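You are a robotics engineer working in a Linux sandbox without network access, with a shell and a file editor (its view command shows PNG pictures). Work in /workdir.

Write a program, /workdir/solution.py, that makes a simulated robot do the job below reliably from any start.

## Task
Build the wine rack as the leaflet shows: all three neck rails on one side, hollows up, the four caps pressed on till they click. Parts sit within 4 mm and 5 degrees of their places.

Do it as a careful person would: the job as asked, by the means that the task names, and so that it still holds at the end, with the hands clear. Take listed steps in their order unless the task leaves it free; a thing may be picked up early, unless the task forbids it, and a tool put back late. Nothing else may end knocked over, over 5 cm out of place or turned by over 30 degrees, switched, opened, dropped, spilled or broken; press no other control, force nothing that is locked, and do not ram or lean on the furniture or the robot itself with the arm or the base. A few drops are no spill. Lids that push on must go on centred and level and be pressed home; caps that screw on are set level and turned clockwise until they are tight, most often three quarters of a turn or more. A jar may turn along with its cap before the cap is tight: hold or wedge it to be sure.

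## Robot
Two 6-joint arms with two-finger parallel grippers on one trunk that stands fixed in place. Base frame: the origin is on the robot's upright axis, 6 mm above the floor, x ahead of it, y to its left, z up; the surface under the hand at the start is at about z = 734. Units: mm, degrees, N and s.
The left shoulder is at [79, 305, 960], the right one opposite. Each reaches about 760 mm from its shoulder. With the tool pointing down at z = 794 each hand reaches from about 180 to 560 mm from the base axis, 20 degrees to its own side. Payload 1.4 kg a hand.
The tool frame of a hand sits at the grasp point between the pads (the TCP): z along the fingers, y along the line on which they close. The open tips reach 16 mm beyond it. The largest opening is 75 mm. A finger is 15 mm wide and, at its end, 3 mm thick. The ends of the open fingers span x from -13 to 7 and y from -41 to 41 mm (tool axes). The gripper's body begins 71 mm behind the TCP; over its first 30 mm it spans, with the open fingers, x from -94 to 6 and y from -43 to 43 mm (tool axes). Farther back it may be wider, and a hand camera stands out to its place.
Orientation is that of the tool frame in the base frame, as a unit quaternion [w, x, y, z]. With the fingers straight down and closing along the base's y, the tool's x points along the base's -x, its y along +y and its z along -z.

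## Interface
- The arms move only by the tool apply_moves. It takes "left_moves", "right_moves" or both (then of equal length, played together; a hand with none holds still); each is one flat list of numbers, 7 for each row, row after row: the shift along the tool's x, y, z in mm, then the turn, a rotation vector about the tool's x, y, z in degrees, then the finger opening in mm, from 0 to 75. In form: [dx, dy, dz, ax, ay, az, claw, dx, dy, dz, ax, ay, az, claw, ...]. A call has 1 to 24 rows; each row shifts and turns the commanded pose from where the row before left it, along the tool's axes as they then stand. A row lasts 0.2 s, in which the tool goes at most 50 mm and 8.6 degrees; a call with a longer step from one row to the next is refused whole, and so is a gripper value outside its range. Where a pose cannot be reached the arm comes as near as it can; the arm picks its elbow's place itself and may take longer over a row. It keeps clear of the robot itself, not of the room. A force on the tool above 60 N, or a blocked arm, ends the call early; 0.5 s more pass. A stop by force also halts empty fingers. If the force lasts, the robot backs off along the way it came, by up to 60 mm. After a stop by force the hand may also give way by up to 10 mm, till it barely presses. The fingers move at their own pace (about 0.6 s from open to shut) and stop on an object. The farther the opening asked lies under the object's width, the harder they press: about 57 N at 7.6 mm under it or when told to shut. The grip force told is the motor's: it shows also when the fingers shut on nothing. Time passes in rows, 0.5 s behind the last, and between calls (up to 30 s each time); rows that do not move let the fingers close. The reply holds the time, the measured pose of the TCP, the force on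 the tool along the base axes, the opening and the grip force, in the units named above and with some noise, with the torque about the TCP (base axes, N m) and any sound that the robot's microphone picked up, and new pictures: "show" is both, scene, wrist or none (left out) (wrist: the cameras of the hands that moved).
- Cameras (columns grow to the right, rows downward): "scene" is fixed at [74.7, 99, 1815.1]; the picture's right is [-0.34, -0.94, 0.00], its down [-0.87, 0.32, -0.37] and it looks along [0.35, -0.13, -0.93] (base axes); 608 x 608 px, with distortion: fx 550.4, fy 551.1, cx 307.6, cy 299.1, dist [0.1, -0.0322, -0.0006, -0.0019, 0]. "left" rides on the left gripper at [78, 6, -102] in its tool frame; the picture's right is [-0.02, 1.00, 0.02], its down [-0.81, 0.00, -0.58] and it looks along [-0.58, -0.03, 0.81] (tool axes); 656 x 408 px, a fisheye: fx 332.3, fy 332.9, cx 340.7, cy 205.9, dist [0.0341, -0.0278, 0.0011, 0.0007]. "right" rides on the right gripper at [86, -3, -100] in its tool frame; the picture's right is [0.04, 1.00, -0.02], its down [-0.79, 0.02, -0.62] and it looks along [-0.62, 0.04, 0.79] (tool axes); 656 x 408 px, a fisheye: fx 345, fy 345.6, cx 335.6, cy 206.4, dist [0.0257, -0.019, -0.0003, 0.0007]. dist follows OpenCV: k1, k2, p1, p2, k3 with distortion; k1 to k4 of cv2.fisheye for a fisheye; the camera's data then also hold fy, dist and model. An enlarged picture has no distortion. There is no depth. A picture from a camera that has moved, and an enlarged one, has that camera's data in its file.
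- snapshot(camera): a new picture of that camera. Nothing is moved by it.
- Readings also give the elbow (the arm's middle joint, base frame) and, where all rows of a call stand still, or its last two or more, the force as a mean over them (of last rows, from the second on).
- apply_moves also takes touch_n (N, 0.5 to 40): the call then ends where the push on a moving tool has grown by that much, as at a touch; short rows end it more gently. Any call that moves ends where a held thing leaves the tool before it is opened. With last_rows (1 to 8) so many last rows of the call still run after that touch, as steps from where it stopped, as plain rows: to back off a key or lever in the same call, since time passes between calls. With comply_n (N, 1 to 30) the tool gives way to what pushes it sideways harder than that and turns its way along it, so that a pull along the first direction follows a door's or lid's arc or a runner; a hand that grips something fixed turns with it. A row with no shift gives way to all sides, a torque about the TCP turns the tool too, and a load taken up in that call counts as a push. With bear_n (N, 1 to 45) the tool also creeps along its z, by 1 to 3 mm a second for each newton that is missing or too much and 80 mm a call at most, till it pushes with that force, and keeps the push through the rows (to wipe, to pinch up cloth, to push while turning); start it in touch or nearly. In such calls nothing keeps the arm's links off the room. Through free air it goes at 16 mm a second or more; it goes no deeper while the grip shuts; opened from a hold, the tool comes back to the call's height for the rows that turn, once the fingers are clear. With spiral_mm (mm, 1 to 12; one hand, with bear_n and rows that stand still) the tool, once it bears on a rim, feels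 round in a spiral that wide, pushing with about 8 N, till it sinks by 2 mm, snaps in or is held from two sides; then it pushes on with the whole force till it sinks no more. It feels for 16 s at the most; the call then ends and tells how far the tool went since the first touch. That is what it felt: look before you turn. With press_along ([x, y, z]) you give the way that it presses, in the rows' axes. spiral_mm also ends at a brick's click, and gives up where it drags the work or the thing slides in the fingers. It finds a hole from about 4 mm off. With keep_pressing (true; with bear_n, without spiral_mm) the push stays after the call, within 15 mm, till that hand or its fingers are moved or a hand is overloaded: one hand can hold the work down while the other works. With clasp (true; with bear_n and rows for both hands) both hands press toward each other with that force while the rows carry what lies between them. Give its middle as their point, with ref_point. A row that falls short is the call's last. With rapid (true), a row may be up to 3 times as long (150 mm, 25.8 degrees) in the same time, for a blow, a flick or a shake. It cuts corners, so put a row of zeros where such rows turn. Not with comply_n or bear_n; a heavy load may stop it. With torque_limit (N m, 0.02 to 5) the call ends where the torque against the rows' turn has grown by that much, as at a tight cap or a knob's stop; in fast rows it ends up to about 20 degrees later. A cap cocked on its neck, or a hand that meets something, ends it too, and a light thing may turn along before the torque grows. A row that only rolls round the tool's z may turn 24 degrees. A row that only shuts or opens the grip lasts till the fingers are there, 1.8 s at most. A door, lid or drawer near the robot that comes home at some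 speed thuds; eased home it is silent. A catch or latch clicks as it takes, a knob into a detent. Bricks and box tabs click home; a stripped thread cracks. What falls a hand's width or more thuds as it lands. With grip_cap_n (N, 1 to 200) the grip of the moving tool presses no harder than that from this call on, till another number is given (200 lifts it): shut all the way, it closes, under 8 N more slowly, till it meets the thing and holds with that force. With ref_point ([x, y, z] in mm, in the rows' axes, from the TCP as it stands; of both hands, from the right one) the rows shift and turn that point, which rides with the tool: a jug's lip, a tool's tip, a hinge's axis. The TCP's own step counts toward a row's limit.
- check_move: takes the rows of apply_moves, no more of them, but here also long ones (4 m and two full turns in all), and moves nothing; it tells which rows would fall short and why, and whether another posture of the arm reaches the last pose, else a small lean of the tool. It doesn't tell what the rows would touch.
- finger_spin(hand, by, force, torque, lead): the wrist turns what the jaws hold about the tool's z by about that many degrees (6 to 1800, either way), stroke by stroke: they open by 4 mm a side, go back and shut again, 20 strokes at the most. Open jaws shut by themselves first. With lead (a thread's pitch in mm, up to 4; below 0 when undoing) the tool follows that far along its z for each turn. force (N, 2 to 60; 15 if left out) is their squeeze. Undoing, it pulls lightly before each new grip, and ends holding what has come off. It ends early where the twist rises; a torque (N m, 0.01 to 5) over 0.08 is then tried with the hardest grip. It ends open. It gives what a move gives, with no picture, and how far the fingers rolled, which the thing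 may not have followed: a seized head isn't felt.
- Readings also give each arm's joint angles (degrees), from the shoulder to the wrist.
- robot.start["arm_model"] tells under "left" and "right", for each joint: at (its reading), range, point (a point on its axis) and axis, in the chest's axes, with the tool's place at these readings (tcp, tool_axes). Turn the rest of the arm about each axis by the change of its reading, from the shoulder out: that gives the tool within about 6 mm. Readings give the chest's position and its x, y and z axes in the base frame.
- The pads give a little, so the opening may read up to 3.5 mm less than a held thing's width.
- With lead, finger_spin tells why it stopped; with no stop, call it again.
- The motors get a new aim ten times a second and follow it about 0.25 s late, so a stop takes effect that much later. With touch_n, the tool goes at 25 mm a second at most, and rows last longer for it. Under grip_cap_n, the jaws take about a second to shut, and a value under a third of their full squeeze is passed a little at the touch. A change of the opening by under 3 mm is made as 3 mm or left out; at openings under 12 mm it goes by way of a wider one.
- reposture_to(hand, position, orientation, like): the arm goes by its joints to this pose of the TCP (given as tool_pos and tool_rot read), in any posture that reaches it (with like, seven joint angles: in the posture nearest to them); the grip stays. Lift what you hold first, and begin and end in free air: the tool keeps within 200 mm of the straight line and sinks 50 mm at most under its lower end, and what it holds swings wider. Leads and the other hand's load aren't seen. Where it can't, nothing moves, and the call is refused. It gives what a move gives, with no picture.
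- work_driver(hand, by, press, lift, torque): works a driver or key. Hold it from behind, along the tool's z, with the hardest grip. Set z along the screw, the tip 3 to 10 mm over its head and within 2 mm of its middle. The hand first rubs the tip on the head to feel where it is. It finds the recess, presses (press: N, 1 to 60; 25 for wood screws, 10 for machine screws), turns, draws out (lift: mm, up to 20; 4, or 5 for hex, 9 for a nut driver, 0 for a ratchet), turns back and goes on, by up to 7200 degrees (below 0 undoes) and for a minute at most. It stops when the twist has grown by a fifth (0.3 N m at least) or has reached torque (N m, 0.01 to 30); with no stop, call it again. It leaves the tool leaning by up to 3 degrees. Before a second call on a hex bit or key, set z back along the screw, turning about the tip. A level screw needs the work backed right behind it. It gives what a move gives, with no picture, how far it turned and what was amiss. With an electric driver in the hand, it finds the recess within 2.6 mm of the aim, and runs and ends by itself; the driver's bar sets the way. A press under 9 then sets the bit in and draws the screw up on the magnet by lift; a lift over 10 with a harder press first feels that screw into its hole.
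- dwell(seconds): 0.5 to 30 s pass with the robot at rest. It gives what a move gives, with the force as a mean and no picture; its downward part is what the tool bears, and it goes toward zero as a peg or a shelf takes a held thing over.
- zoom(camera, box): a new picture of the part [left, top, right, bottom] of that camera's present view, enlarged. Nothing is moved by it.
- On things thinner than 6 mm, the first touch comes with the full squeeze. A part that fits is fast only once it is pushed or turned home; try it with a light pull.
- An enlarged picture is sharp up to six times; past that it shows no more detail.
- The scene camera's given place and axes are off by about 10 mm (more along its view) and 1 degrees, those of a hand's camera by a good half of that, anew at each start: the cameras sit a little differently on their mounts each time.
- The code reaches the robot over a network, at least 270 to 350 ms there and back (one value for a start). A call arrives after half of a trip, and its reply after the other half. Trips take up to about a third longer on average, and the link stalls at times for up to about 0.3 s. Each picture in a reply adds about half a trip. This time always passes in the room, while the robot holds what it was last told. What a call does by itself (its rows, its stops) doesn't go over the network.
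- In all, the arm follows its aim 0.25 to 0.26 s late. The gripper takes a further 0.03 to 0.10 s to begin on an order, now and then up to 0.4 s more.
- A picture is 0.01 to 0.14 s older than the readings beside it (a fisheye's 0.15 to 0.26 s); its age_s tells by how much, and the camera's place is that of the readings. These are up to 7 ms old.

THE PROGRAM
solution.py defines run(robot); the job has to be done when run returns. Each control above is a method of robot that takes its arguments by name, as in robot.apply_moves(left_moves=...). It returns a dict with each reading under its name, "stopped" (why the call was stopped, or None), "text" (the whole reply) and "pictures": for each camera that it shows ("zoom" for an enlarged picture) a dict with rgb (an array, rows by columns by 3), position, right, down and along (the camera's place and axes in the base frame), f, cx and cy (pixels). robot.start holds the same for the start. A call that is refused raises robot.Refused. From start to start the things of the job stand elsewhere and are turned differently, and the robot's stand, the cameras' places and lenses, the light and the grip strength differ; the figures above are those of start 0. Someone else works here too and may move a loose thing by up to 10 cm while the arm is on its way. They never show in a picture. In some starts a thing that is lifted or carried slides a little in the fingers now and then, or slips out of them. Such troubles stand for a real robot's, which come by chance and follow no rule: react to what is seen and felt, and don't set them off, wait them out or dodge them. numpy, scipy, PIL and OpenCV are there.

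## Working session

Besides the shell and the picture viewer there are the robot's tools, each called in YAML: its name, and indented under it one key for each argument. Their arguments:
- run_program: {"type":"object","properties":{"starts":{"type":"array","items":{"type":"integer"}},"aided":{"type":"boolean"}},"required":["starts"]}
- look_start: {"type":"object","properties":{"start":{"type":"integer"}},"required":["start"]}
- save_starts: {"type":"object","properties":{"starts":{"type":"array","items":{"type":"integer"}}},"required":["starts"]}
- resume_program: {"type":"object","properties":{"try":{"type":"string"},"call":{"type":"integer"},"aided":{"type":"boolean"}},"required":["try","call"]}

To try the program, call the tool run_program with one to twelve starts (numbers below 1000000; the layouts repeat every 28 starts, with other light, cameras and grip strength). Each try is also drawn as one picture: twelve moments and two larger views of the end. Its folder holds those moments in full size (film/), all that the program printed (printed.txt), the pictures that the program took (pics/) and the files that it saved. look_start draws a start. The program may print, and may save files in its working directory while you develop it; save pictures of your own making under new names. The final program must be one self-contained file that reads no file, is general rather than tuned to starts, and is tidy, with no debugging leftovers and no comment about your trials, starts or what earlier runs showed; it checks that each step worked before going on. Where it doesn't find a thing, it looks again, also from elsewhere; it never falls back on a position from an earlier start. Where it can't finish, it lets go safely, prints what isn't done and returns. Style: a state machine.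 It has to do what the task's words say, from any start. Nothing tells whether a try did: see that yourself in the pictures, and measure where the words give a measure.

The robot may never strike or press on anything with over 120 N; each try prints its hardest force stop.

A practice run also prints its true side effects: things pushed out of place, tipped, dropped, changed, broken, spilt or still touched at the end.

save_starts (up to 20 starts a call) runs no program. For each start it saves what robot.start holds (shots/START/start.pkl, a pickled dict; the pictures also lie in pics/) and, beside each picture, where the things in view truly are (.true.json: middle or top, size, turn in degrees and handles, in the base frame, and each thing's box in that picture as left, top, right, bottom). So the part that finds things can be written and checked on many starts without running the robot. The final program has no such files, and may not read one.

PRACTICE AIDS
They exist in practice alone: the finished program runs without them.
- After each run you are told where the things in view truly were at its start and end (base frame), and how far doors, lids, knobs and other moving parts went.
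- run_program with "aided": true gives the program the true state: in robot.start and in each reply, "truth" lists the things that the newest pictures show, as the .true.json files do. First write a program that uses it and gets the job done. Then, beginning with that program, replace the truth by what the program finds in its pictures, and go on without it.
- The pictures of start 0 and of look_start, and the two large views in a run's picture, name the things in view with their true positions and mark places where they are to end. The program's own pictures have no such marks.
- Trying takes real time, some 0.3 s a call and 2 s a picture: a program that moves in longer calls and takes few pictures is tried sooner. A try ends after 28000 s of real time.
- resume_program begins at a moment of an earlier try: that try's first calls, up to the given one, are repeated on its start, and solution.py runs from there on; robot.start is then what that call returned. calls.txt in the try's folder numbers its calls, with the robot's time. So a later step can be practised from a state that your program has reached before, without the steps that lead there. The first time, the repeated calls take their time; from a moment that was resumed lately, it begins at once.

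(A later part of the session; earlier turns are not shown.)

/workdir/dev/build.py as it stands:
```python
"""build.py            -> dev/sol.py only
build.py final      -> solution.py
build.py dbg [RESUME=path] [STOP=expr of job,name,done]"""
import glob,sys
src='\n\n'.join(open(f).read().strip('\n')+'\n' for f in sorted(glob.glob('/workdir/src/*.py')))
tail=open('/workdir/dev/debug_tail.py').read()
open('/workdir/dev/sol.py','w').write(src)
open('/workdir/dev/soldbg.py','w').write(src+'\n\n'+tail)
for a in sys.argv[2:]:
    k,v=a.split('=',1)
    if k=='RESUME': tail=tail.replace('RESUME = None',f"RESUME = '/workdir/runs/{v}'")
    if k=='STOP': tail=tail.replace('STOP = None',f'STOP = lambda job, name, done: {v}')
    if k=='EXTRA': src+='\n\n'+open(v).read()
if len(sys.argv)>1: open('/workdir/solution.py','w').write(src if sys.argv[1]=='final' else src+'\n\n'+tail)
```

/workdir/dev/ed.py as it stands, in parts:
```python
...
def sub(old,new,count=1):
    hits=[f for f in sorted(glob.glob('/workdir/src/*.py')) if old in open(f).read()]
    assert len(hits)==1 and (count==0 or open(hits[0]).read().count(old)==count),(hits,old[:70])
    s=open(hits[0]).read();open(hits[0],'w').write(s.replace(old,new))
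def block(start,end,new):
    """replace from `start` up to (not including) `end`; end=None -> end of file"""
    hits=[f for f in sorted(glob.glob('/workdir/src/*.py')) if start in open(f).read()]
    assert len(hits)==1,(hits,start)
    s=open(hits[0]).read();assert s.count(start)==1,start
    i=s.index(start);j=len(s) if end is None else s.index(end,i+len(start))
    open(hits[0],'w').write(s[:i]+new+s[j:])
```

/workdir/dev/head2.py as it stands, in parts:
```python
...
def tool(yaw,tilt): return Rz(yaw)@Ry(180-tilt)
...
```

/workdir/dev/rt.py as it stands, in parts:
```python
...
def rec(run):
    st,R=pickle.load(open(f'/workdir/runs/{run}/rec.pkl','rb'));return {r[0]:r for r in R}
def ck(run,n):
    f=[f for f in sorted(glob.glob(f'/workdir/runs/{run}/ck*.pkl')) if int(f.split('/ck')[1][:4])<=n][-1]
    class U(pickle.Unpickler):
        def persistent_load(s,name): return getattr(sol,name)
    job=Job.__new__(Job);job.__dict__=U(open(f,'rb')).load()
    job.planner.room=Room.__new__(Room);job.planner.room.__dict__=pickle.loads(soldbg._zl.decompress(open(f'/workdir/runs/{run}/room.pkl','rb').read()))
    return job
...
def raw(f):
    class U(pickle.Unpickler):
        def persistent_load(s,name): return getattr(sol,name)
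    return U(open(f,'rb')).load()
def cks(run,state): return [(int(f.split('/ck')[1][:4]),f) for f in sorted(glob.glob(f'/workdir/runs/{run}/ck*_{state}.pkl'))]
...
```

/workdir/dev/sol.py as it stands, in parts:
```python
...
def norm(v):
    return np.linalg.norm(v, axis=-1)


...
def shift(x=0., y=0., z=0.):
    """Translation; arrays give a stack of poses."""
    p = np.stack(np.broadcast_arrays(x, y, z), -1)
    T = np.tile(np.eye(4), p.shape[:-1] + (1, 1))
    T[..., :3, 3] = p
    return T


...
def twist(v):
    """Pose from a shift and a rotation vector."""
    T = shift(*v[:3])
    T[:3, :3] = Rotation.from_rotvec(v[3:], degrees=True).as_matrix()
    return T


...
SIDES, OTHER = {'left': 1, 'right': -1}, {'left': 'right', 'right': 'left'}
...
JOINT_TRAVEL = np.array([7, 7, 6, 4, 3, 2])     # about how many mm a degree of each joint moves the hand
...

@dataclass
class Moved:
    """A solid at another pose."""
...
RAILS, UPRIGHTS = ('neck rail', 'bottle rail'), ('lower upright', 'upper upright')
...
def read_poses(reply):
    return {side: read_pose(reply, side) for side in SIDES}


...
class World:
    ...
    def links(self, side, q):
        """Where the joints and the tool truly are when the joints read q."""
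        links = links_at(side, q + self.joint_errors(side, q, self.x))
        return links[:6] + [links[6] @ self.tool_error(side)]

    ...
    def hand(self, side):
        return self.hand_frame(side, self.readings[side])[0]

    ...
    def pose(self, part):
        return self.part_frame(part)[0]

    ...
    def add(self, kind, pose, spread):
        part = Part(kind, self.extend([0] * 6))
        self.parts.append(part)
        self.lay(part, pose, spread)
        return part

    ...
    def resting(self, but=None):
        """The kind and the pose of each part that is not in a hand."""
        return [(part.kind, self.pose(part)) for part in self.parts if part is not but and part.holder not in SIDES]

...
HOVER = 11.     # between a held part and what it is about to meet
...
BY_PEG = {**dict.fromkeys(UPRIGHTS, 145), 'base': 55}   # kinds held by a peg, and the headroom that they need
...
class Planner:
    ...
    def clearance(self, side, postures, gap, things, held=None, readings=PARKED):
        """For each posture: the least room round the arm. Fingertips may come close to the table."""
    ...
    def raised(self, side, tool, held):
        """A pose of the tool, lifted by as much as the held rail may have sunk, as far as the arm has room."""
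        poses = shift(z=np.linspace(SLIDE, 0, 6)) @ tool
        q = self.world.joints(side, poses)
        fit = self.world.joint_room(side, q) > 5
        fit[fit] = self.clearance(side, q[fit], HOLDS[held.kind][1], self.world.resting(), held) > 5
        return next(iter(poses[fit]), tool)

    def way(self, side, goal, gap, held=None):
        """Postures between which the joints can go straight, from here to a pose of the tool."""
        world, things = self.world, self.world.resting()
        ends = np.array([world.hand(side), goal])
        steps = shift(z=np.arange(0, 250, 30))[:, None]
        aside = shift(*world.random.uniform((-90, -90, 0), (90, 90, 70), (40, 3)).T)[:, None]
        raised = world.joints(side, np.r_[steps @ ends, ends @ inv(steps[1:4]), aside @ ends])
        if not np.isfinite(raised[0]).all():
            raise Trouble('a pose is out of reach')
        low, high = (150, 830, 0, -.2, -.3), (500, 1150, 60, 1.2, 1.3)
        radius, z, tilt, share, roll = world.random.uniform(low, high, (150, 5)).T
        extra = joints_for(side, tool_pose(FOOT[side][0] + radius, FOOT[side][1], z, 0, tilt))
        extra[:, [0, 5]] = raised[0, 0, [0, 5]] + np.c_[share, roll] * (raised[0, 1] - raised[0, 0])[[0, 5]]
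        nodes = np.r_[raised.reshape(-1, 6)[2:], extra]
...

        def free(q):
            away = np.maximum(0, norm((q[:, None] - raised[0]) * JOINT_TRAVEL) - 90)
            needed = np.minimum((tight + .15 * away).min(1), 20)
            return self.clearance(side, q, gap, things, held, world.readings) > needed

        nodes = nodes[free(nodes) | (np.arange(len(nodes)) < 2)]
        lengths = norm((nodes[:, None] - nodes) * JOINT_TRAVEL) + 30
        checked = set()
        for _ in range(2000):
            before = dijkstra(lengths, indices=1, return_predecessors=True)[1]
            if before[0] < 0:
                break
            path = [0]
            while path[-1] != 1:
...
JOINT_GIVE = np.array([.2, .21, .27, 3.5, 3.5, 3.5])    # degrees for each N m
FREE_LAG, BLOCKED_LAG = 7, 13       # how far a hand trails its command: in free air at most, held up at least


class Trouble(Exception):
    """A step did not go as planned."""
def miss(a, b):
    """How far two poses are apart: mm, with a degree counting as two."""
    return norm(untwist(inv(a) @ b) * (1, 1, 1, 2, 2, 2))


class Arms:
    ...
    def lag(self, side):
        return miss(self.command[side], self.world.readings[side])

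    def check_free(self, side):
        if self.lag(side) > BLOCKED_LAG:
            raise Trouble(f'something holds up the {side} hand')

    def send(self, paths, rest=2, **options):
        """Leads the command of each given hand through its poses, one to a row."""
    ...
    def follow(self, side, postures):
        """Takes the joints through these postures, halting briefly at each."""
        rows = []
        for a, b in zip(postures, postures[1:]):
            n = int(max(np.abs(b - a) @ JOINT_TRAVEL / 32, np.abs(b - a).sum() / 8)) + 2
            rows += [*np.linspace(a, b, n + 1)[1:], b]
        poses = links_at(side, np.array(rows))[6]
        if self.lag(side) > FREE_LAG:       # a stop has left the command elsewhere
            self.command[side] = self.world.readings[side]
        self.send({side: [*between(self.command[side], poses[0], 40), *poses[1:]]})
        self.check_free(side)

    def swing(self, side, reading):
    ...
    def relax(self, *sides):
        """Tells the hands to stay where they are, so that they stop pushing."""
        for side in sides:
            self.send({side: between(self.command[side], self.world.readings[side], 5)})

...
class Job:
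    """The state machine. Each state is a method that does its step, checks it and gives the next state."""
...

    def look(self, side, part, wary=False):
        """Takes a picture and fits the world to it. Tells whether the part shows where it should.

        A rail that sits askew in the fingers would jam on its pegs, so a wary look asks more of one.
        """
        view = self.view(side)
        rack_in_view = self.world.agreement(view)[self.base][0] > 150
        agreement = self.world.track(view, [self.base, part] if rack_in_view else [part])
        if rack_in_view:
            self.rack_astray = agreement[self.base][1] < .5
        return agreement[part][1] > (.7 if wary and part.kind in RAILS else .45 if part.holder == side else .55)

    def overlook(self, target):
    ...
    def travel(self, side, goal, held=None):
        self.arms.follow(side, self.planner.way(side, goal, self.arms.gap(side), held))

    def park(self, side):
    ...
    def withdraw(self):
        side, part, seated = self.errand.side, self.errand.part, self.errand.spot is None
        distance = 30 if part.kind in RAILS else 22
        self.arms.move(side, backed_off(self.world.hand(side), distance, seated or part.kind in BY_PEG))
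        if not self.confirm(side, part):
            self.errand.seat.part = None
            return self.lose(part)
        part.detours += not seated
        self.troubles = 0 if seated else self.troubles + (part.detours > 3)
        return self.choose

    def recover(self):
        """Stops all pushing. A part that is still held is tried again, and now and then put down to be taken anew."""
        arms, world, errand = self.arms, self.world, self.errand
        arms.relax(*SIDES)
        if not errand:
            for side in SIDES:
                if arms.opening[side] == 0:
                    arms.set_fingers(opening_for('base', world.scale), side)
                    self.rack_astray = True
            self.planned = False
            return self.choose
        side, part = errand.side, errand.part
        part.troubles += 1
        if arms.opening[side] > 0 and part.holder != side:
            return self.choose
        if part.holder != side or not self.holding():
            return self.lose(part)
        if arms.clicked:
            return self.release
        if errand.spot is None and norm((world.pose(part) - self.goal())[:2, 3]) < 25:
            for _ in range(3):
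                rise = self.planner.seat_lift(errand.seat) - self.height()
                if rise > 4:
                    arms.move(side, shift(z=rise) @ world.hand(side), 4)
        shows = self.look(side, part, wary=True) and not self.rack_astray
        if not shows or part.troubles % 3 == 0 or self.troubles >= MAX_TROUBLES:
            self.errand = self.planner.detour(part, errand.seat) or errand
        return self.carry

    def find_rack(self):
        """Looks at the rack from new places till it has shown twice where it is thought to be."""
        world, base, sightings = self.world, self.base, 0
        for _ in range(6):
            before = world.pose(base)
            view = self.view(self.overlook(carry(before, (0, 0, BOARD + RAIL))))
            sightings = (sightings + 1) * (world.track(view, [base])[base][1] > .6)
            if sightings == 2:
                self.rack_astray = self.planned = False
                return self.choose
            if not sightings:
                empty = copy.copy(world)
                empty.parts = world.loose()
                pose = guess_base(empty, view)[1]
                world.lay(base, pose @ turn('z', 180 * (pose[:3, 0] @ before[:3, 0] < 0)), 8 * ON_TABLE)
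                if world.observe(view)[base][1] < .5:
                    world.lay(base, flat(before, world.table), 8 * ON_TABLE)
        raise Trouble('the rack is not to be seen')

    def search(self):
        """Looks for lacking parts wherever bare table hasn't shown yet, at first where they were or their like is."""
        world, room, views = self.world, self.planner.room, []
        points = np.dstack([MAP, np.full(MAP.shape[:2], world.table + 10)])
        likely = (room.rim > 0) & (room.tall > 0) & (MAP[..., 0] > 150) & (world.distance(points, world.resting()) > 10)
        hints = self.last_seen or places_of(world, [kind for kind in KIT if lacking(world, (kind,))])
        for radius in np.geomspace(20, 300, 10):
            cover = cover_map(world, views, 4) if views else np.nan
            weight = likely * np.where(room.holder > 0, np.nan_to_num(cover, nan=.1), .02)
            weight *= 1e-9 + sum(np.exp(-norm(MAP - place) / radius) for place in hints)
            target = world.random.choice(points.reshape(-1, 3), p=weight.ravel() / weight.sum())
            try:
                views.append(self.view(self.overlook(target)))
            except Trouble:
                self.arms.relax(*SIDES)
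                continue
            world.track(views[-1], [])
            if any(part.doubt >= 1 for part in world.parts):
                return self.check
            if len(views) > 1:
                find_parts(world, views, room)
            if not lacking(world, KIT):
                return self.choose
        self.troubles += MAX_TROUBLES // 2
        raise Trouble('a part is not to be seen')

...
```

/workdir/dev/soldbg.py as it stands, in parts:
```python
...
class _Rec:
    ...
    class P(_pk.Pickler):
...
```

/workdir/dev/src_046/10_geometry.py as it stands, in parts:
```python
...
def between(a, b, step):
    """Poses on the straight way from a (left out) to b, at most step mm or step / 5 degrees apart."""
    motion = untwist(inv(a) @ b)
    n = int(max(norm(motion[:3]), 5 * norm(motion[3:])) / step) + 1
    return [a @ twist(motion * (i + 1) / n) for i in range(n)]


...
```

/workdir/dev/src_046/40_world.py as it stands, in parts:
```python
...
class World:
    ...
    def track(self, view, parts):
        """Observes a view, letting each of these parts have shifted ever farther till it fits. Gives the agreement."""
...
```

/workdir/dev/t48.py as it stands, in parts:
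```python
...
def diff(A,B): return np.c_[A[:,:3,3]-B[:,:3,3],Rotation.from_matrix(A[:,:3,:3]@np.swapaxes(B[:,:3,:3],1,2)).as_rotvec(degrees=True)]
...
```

```bash
cd /workdir && cat dev/ed.py; grep -n "JOINT_TRAVEL" src/*.py | head -3; grep -n "def norm\|def in_batches\|def links\|def hand\b\|def hand(" -A8 src/*.py | head -70
```

```text
import glob
def sub(old,new,count=1):
    hits=[f for f in sorted(glob.glob('/workdir/src/*.py')) if old in open(f).read()]
    assert len(hits)==1 and (count==0 or open(hits[0]).read().count(old)==count),(hits,old[:70])
    s=open(hits[0]).read();open(hits[0],'w').write(s.replace(old,new))
def block(start,end,new):
    """replace from `start` up to (not including) `end`; end=None -> end of file"""
    hits=[f for f in sorted(glob.glob('/workdir/src/*.py')) if start in open(f).read()]
    assert len(hits)==1,(hits,start)
    s=open(hits[0]).read();assert s.count(start)==1,start
    i=s.index(start);j=len(s) if end is None else s.index(end,i+len(start))
    open(hits[0],'w').write(s[:i]+new+s[j:])
src/10_geometry.py:93:JOINT_TRAVEL = np.array([7, 7, 6, 4, 3, 2])     # about how many mm a degree of each joint moves the hand
src/60_plan.py:473:            away = np.maximum(0, norm((q[:, None] - raised[0]) * JOINT_TRAVEL) - 90)
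src/60_plan.py:478:        lengths = norm((nodes[:, None] - nodes) * JOINT_TRAVEL) + 30
src/10_geometry.py:8:def norm(v):
src/10_geometry.py-9-    return np.linalg.norm(v, axis=-1)
src/10_geometry.py-10-
src/10_geometry.py-11-
src/10_geometry.py-12-def unit(v):
src/10_geometry.py-13-    return v / (norm(v)[..., None] + 1e-12)
src/10_geometry.py-14-
src/10_geometry.py-15-
src/10_geometry.py-16-def shift(x=0., y=0., z=0.):
--
src/10_geometry.py:79:def in_batches(function, items, size):
src/10_geometry.py-80-    """Applies a function to an array bit by bit, which saves memory."""
src/10_geometry.py-81-    return np.concatenate([[]] + [function(items[i:i + size]) for i in range(0, len(items), size)])
src/10_geometry.py-82-
src/10_geometry.py-83-
src/10_geometry.py-84-# ---------------------------------------------------------------- arm kinematics
src/10_geometry.py-85-
src/10_geometry.py-86-SIDES, OTHER = {'left': 1, 'right': -1}, {'left': 'right', 'right': 'left'}
src/10_geometry.py-87-FOOT = {side: np.array([60., 300 * sign, 960]) for side, sign in SIDES.items()}
--
src/10_geometry.py:113:def links_at(side, q):
src/10_geometry.py-114-    """The frames of the six joints and of the tool for the joint angles q."""
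src/10_geometry.py-115-    q = np.moveaxis(q, -1, 0)
src/10_geometry.py-116-    steps = [shift(*FOOT[side]) @ turn('z', q[0]), shift(SHOULDER) @ turn('y', q[1]),
src/10_geometry.py-117-             shift(z=UPPER_ARM) @ turn('y', q[2] - CRANK), shift(z=FOREARM) @ turn('y', q[3] + CRANK),
src/10_geometry.py-118-             shift(z=WRIST) @ turn('x', q[4]), turn('z', q[5]), shift(*TOOL)]
src/10_geometry.py-119-    return list(itertools.accumulate(steps, np.matmul))
src/10_geometry.py-120-
src/10_geometry.py-121-
--
src/40_world.py:52:    def normal(self):
src/40_world.py-53-        return self.direction[:, ::-1] * (-1, 1)
src/40_world.py-54-
src/40_world.py-55-    @property
src/40_world.py-56-    def across(self):
src/40_world.py-57-        """How far each state moves each piece across itself."""
src/40_world.py-58-        return np.einsum('ni,nij->nj', self.normal, self.jacobian)
src/40_world.py-59-
src/40_world.py-60-
--
src/40_world.py:116:    def links(self, side, q):
src/40_world.py-117-        """Where the joints and the tool truly are when the joints read q."""
src/40_world.py-118-        links = links_at(side, q + self.joint_errors(side, q, self.x))
src/40_world.py-119-        return links[:6] + [links[6] @ self.tool_error(side)]
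src/40_world.py-120-
src/40_world.py-121-    def joints(self, side, poses):
src/40_world.py-122-        """What the joints read when the tool is truly at these poses."""
src/40_world.py-123-        q = joints_for(side, poses @ inv(self.tool_error(side)))
src/40_world.py-124-        near = joint_room(q) > -20
--
src/40_world.py:147:    def hand(self, side):
src/40_world.py-148-        return self.hand_frame(side, self.readings[side])[0]
src/40_world.py-149-
src/40_world.py-150-    def mount(self, side):
src/40_world.py-151-        return self.mounts[side] @ twist(self.x[self.arm[side]['mount']])
src/40_world.py-152-
src/40_world.py-153-    def part_frame(self, part):
src/40_world.py-154-        """The pose of a part, and its screw for each state."""
src/40_world.py-155-        anchor = part.anchor
```

```bash
cd /workdir/dev && cat > t91.py <<'E'
# way() regression: least room while the hand is sideways off its ends
from rt import *
import sys,time
rows=[]
for run in sum((runs(p) for p in sys.argv[1:]),[]):
    C=cks(run,'choose');G=cks(run,'grasp');I=cks(run,'insert')+cks(run,'set_down')
    room=ck(run,99).planner.room
    def load(f):
        j=Job.__new__(Job);j.__dict__=raw(f);j.planner.room=room;return j
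    for n,f in G:
        g=load(f);side=g.errand.side;goal=g.world.hand(side);jobs=[]
        c=load([x for x in C if x[0]<n][-1][1]);c.world.readings[OTHER[side]]=g.world.readings[OTHER[side]]
        jobs.append(('reach',c,goal,g.arms.gap(side),None))
        nx=[x for x in sorted(I) if x[0]>n]
        if nx and nx[0][0]-n<25:
            i=load(nx[0][1])
            if i.errand.side==side and i.errand.part.holder==side:
                jobs.append(('carry',i,shift(z=40 if i.errand.part.kind in BY_PEG else HOVER)@g.world.pose(g.errand.part)@g.errand.grip,i.arms.gap(side),i.errand.part))
        for name,j,goal,gap,held in jobs:
            w=j.world;t=time.process_time()
            try: P=j.planner.way(side,goal,gap,held)
            except Trouble as e: print(run,n,name,e);continue
            t=time.process_time()-t
            q=np.concatenate([np.linspace(a,b,int(norm((b-a)*JOINT_TRAVEL)/4)+2) for a,b in zip(P,P[1:])])
            r=j.planner.clearance(side,q,gap,w.resting(),held,w.readings);ends=np.array([w.hand(side),goal])
            m=w.links(side,q)[6][:,None,:3,3]-ends[:,:3,3]
            s=np.minimum(norm(m[...,:2]),norm(np.cross(m,ends[:,:3,2]))).min(1)
            rows.append((name=='carry',t,len(P),norm(np.diff(P,axis=0)*JOINT_TRAVEL).sum(),r[s>10].min(initial=30),r[s>20].min(initial=30),r[s>35].min(initial=30),r.min()))
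A=np.array(rows)
for k in (0,1):
    B=A[A[:,0]==k];print(['reach','carry'][k],len(B),'time mean/max',B[:,1].mean().round(2),B[:,1].max().round(1),'nodes',B[:,2].mean().round(1),'len',B[:,3].mean().round())
    for c,nm in ((4,'>10'),(5,'>20'),(6,'>35'),(7,'any')): print('  ',nm,np.percentile(B[:,c],[0,2,5,10,25,50]))
E
python t91.py 046_start262 046_start263 046_start264 046_start265 046_start266 046_start267
```

```text
reach 142 time mean/max 0.65 9.4 nodes 3.0 len 585.0
   >10 [-1.34  4.65  5.16  6.1   7.56 12.06]
   >20 [-1.34  5.97  7.54  8.6  10.21 16.93]
   >35 [-0.28  7.95  8.88 10.89 16.23 23.33]
   any [-1.34  3.13  4.64  4.95  6.23  7.45]
carry 137 time mean/max 1.08 8.8 nodes 3.2 len 585.0
   >10 [ 2.33  6.11  6.68  7.06  8.9  11.74]
   >20 [ 2.33  6.64  6.96  7.71 10.98 14.11]
   >35 [ 5.96  6.8   7.58  9.39 12.83 19.14]
   any [-1.84  3.68  5.25  5.92  7.32  9.43]
```

```bash
cd /workdir/dev && python - <<'E'
from ed import *
sub('''        """Postures between which the joints can go straight, from here to a pose of the tool."""
''','''        """Postures between which the joints can go straight, from here to a pose of the tool.

        Where it can, the hand leaves and enters tight places upright or along its fingers, not sideways.
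        """
''')
block('''        def free(q):
            away''',None,'''        def free(q):
            away = np.maximum(0, norm((q[:, None] - raised[0]) * JOINT_TRAVEL) - 90)
            offset = world.links(side, q)[6][:, None, :3, 3] - ends[:, :3, 3]
            sideways = np.minimum(norm(offset[..., :2]), norm(np.cross(offset, ends[:, :3, 2])))
            needed = np.maximum(tight + .15 * away, np.minimum(tight + shyness * sideways, 16))
            return self.clearance(side, q, gap, things, held, world.readings) > np.minimum(needed.min(1), 20)

        for shyness in (.5, .2, 0):
            path = shortest_path(nodes[free(nodes) | (np.arange(len(nodes)) < 2)], free)
            if len(path):
                return path
        raise Trouble('there is no clear way for the arm')
''')
sub('''@dataclass
class Errand:''','''def shortest_path(nodes, free):
    """The postures on the shortest free way from the first of these to the second; none if there is no way."""
    lengths, checked = norm((nodes[:, None] - nodes) * JOINT_TRAVEL) + 30, set()
    for _ in range(2000):
        before = dijkstra(lengths, indices=1, return_predecessors=True)[1]
        if before[0] < 0:
            break
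        path = [0]
        while path[-1] != 1:
            path.append(before[path[-1]])
        for i, j in set(zip(path, path[1:])) - checked:
            checked.add((i, j))
            if not free(np.linspace(nodes[i], nodes[j], int(lengths[i, j] / 12) + 1)[1:-1]).all():
                lengths[i, j] = lengths[j, i] = np.inf
        if np.isfinite(lengths[path[:-1], path[1:]]).all():
            return nodes[path]
    return []


@dataclass
class Errand:''')
sub("distance = 30 if part.kind in RAILS else 22","distance = 36 if part.kind in RAILS else 22")
E
python build.py; python t91.py 046_start262 046_start263 046_start264 046_start265 046_start266 046_start267
```

```text
reach 142 time mean/max 0.79 9.1 nodes 3.3 len 598.0
   >10 [11.03 11.35 12.27 13.47 16.4  21.89]
   >20 [15.77 16.18 16.72 17.4  20.15 24.21]
   >35 [15.77 16.92 17.75 18.38 21.13 28.41]
   any [-0.24  4.57  5.4   6.13  6.89  8.04]
carry 137 time mean/max 1.09 7.1 nodes 3.4 len 602.0
   >10 [ 7.77 11.18 11.73 12.57 13.8  16.18]
   >20 [11.5  15.44 16.04 16.22 17.82 19.69]
   >35 [16.05 16.23 16.98 17.64 20.05 23.22]
   any [-1.84  3.74  5.26  5.94  8.51  9.95]
```

```bash
cd /workdir/dev && python - <<'E'
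from ed import *
sub('''            needed = np.maximum(tight + .15 * away, np.minimum(tight + shyness * sideways, 16))
            return self.clearance(side, q, gap, things, held, world.readings) > np.minimum(needed.min(1), 20)
''','''            needed = np.minimum((tight + np.maximum(.15 * away, shyness * sideways)).min(1), 20)
            return self.clearance(side, q, gap, things, held, world.readings) > needed
''')
sub("for shyness in (.5, .2, 0):","for shyness in (.5, .25, .1, 0):")
E
python build.py; (python t91.py 046_start262 046_start263 046_start264 046_start265 046_start266 046_start267 > /tmp/a.txt &  python t91.py 045 > /tmp/b.txt; wait; cat /tmp/a.txt /tmp/b.txt)
```

```text
reach 142 time mean/max 0.83 8.8 nodes 3.3 len 601.0
   >10 [11.03 11.35 12.32 13.47 17.03 23.33]
   >20 [17.83 18.78 20.   20.29 21.72 24.83]
   >35 [19.27 20.23 20.6  21.1  23.56 30.  ]
   any [-0.24  4.57  5.4   6.13  6.89  8.04]
carry 137 time mean/max 1.08 6.9 nodes 3.5 len 604.0
   >10 [ 7.77 10.97 11.44 12.42 13.97 16.46]
   >20 [11.5  15.1  17.12 18.   19.19 21.04]
   >35 [17.86 19.27 20.15 20.49 22.16 25.35]
   any [-1.84  3.74  5.26  5.94  8.51  9.95]
045_start261 145 carry there is no room for the arm
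reach 240 time mean/max 0.87 10.0 nodes 3.2 len 619.0
   >10 [ 6.8  10.82 12.8  14.2  17.29 21.97]
   >20 [13.24 16.97 18.46 19.6  21.3  25.11]
   >35 [19.62 19.98 20.21 21.31 23.62 28.67]
   any [1.93 4.77 5.29 5.99 6.82 8.1 ]
carry 235 time mean/max 1.49 9.6 nodes 3.7 len 629.0
   >10 [ 4.31  9.61 11.11 12.17 13.67 15.64]
   >20 [10.83 14.98 16.8  17.47 18.76 20.69]
   >35 [16.34 20.01 20.17 20.6  21.97 24.71]
   any [-3.28  2.29  3.9   5.34  7.18  9.54]
```

```bash
cd /workdir/dev && cat > t92.py <<'E'
from rt import *
import sys
L=[]
for run in sum((runs(p) for p in sys.argv[1:]),[]):
    R=rec(run);C=cks(run,'choose')+cks(run,'grasp')+cks(run,'insert')+cks(run,'recover');C.sort()
    for (a,f),(b,_) in zip(C,C[1:]):
        cmd=dict(raw(f)['arms'].command)
        for n in range(a+1,b+1):
            if n not in R: break
            _,_,kw,r=R[n]
            if r['stopped']: break
            for s in SIDES:
                if s+'_moves' in kw:
                    rows=np.reshape(kw[s+'_moves'],(-1,7))
                    for row in rows: cmd[s]=cmd[s]@twist(row[:6])
                    if len(rows)>=12 and np.abs(rows[-1,:6]).max()>0: L.append((miss(cmd[s],read_poses(r)[s]),run,n))
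L.sort();print(len(L),np.percentile([l[0] for l in L],[50,90,99]));print([(round(a,1),b[-3:],c) for a,b,c in L[-14:]])
E
python t92.py 044 045 046
```

```text
2525 [2.48 4.36 6.41]
[(np.float64(7.8), '271', 544), (np.float64(7.9), '273', 55), (np.float64(8.1), '256', 648), (np.float64(8.2), '256', 659), (np.float64(8.6), '257', 557), (np.float64(8.9), '260', 628), (np.float64(9.5), '239', 524), (np.float64(9.6), '261', 80), (np.float64(11.1), '257', 556), (np.float64(11.7), '261', 80), (np.float64(12.8), '264', 56), (np.float64(12.9), '239', 523), (np.float64(15.7), '273', 55), (np.float64(94.4), '262', 560)]
```

```bash
cd /workdir/dev && python - <<'E'
from ed import *
sub('''    def check_free(self, side):
        if self.lag(side) > BLOCKED_LAG:''','''    def check_free(self, side, limit=BLOCKED_LAG):
        if self.lag(side) > limit:''')
sub('''        self.send({side: [*between(self.command[side], poses[0], 40), *poses[1:]]})
        self.check_free(side)
''','''        path = [*between(self.command[side], poses[0], 40), *poses[1:], poses[-1], poses[-1]]
        for leg in np.array_split(path, -(-len(path) // 16)):
            self.send({side: leg}, rest=0)
            self.check_free(side, 2 * BLOCKED_LAG)
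        self.check_free(side)
''')
sub('''    def look(self, side, part, wary=False):
        """Takes a picture and fits the world to it. Tells whether the part shows where it should.

        A rail that sits askew in the fingers would jam on its pegs, so a wary look asks more of one.
        """
        view = self.view(side)
        rack_in_view = self.world.agreement(view)[self.base][0] > 150
        agreement = self.world.track(view, [self.base, part] if rack_in_view else [part])
        if rack_in_view:
            self.rack_astray = agreement[self.base][1] < .5
        return agreement[part][1] > (.7 if wary and part.kind in RAILS else .45 if part.holder == side else .55)
''','''    def track(self, view, *parts):
        """Fits the world to a view, and notes whether the rack has gone astray. Tells how well each part agrees."""
        rack_in_view = self.world.agreement(view)[self.base][0] > 150
        agreement = self.world.track(view, [self.base, *parts] if rack_in_view else [*parts])
        if rack_in_view:
            self.rack_astray = agreement[self.base][1] < .5
        return agreement

    def look(self, side, part, wary=False):
        """Takes a picture. Tells whether the part shows where it should.

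        A rail that sits askew in the fingers would jam on its pegs, so a wary look asks more of one.
        """
        share = self.track(self.view(side), part)[part][1]
        return share > (.7 if wary and part.kind in RAILS else .45 if part.holder == side else .55)
''')
sub('''            world.track(views[-1], [])
            if any(part.doubt >= 1 for part in world.parts):
                return self.check
''','''            self.track(views[-1])
            if self.rack_astray or any(part.doubt >= 1 for part in world.parts):
                return self.choose
''')
sub('''        world, base, sightings = self.world, self.base, 0
''','''        world, base, sightings = self.world, self.base, 0
        self.troubles += .5
''')
sub('''        self.arms.follow(side, self.planner.way(side, goal, self.arms.gap(side), held))
''','''        way = self.planner.way(side, goal, self.arms.gap(side), held)
        try:
            self.arms.follow(side, way)
        except Trouble:
            self.rack_astray |= self.arms.lag(side) > 2 * BLOCKED_LAG
            raise
''')
E
grep -n "def track" -A62 ../src/40_world.py; grep -n "def between" -A10 ../src/10_geometry.py
```

```text
316:    def track(self, view, parts):
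317-        """Observes a view, letting each of these parts have shifted ever farther till it fits. Gives the agreement."""
318-        self.moved(view.side, view.reading)
319-        prior = self.x, self.cov
320-
321-        def fit(guesses):
322-            self.x, self.cov = (values.copy() for values in prior)
323-            for part, guess in guesses.items():
324-                if not isinstance(part.holder, Part):
325-                    self.x[part.states][:3] -= guess.sunk * self.pose(part)[2, :3]
326-                    self.loosen(part, guess.spread, flat(self.hand(part.holder)) if part.holder in SIDES else None)
327-            agreement = self.observe(view, max((guess.drift for guess in guesses.values()), default=0))
328-            agreement.update({part: agreement[part] - np.array([0, guess.handicap]) for part, guess in guesses.items()})
329-            score = sum(agreement[part][1] for part in parts)
330-            return SimpleNamespace(score=score, guesses=guesses, agreement=agreement, states=(self.x, self.cov))
331-
332-        options = {part: SLIPS if part.holder in SIDES else PUSHES for part in parts}
333-        best = fit({part: options[part][0] for part in parts})
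334-        for part in parts:
335-            enough = .55 if part.kind == 'cap' else .85 if part.kind in RAILS and part.holder in SIDES else .75
336-            for guess in options[part][1:]:
337-                if best.agreement[part][1] < enough - guess.handicap * (best.guesses[part].handicap > 0):
338-                    best = max(best, fit({**best.guesses, part: guess}), key=lambda trial: trial.score)
339-        self.x, self.cov = best.states
340-        for part, (length, share) in best.agreement.items():
341-            if part.holder != 'table' or part.kind in BY_PEG or share > .6 and length > 60:
342-                part.doubt = 0
343-            elif share < .35:
344-                part.doubt += length / 200
345-        return best.agreement
346-
347-    def settle(self, view, outline, prior, first_blur, last_blur):
348-        """Draws the outline onto the edges near it, ever more choosily. Gives the information gained."""
349-        offset, trust = view.edges_across(outline.uv, outline.direction, round(2.5 * first_blur + 1))
350-        J = outline.across
351-        used = np.flatnonzero(J.any(0))
352-        J, start, link = J[:, used], self.x[used], self.cov[:, used]
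353-        worth = np.minimum(outline.length, 12) * (.5 + .5 * outline.bounding) / 5
354-        worth /= np.sqrt(1 + np.bincount(outline.owner, worth) / 100)[outline.owner]
355-        for blur in np.geomspace(first_blur, last_blur, 6):
356-            near = trust * np.exp(-.5 * ((offset - (J @ (self.x[used] - start))[:, None]) / blur) ** 2)
357-            total = near.sum(1) + 1e-9
358-            weight = worth * total / (total + .25) * min(1, 1.5 / blur) ** 2
359-            H = J.T @ (J * weight[:, None])
360-            pull = J.T @ (weight * (near * offset).sum(1) / total) + H @ (start - prior[used])
361-            self.x = prior + link @ np.linalg.solve(np.eye(len(used)) + H @ link[used], pull)
362-        information = np.zeros_like(self.cov)
363-        information[np.ix_(used, used)] = H
364-        return information
365-
366-    def agreement(self, view):
367-        """For each part, with all that it carries: the pixels of outline that should show, and the share that does.
368-
369-        The share is that along the part's worst axis, as the sides of a bar say nothing about its ends.
370-        """
371-        outline = self.outline(view)
372-        if not len(outline.uv):
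373-            return {part: (0, 0) for part in self.parts}
374-        offset, trust = view.edges_across(outline.uv, outline.direction, 3)
375-        close = np.abs(offset).T < np.maximum(1.3, .5 * outline.zoom)
376-        found = (close & (trust.T > .1 + .1 * outline.bounding)).any(0)
377-        weight, agreement = outline.length * (.5 + .5 * outline.bounding), {}
378-        for part in self.parts:
50:def between(a, b, step):
51-    """Poses on the straight way from a (left out) to b, at most step mm or step / 5 degrees apart."""
52-    motion = untwist(inv(a) @ b)
53-    n = int(max(norm(motion[:3]), 5 * norm(motion[3:])) / step) + 1
54-    return [a @ twist(motion * (i + 1) / n) for i in range(n)]
55-
56-
57-def flat(T, z=None):
58-    """The pose laid level, at its own height or at this one."""
59-    return shift(*T[:2, 3], T[2, 3] if z is None else z) @ turn('z', np.degrees(np.arctan2(T[1, 0], T[0, 0])))
60-
```

```bash
cd /workdir/dev && python - <<'E'
from ed import *
sub('''        way = self.planner.way(side, goal, self.arms.gap(side), held)
        try:
            self.arms.follow(side, way)
        except Trouble:
            self.rack_astray |= self.arms.lag(side) > 2 * BLOCKED_LAG
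            raise
''','''        self.arms.follow(side, self.planner.way(side, goal, self.arms.gap(side), held))
''')
sub('''        arms, world, errand = self.arms, self.world, self.errand
        arms.relax(*SIDES)
''','''        arms, world, errand = self.arms, self.world, self.errand
        self.rack_astray |= max(map(arms.lag, SIDES)) > CAUGHT_LAG
        arms.relax(*SIDES)
''')
sub("self.check_free(side, 2 * BLOCKED_LAG)","self.check_free(side, CAUGHT_LAG)")
sub('''FREE_LAG, BLOCKED_LAG = 7, 13       # how far a hand trails its command: in free air at most, held up at least
''','''# How far a hand trails its command: in free air at most, held up at least, and when it has caught on something.
FREE_LAG, BLOCKED_LAG, CAUGHT_LAG = 7, 13, 26
''')
E
cd ..; for f in runs/04[0-6]_*/printed.txt; do awk -v f=$f '/^[A-Z_]+ #/ {s=$1} s=="SEARCH" && /see base/ {match($0,/base\([0-9]+,[0-9.]+/); split(substr($0,RSTART+5,RLENGTH-5),a,","); if (a[1]>150) print substr(f,6,12), a[1], a[2]}' $f; done | awk '{n++; if ($3<.6) print} END {print n}' | head -30
```

```text
046_start262 609 0.24
046_start262 1335 0.17
046_start262 1375 0.22
046_start262 633 0.32
046_start262 809 0.28
42
```

```bash
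cd /workdir && awk 'length>120' src/*.py; python dev/build.py dbg && python -m pyflakes dev/sol.py 2>/dev/null | head; rm -rf dev/src_047; cp -r src dev/src_047; python -c "import ast;ast.parse(open('solution.py').read())"; df -h /workdir | tail -1
```

```text
/dev/vda        252G   15G   67G  18% /
```

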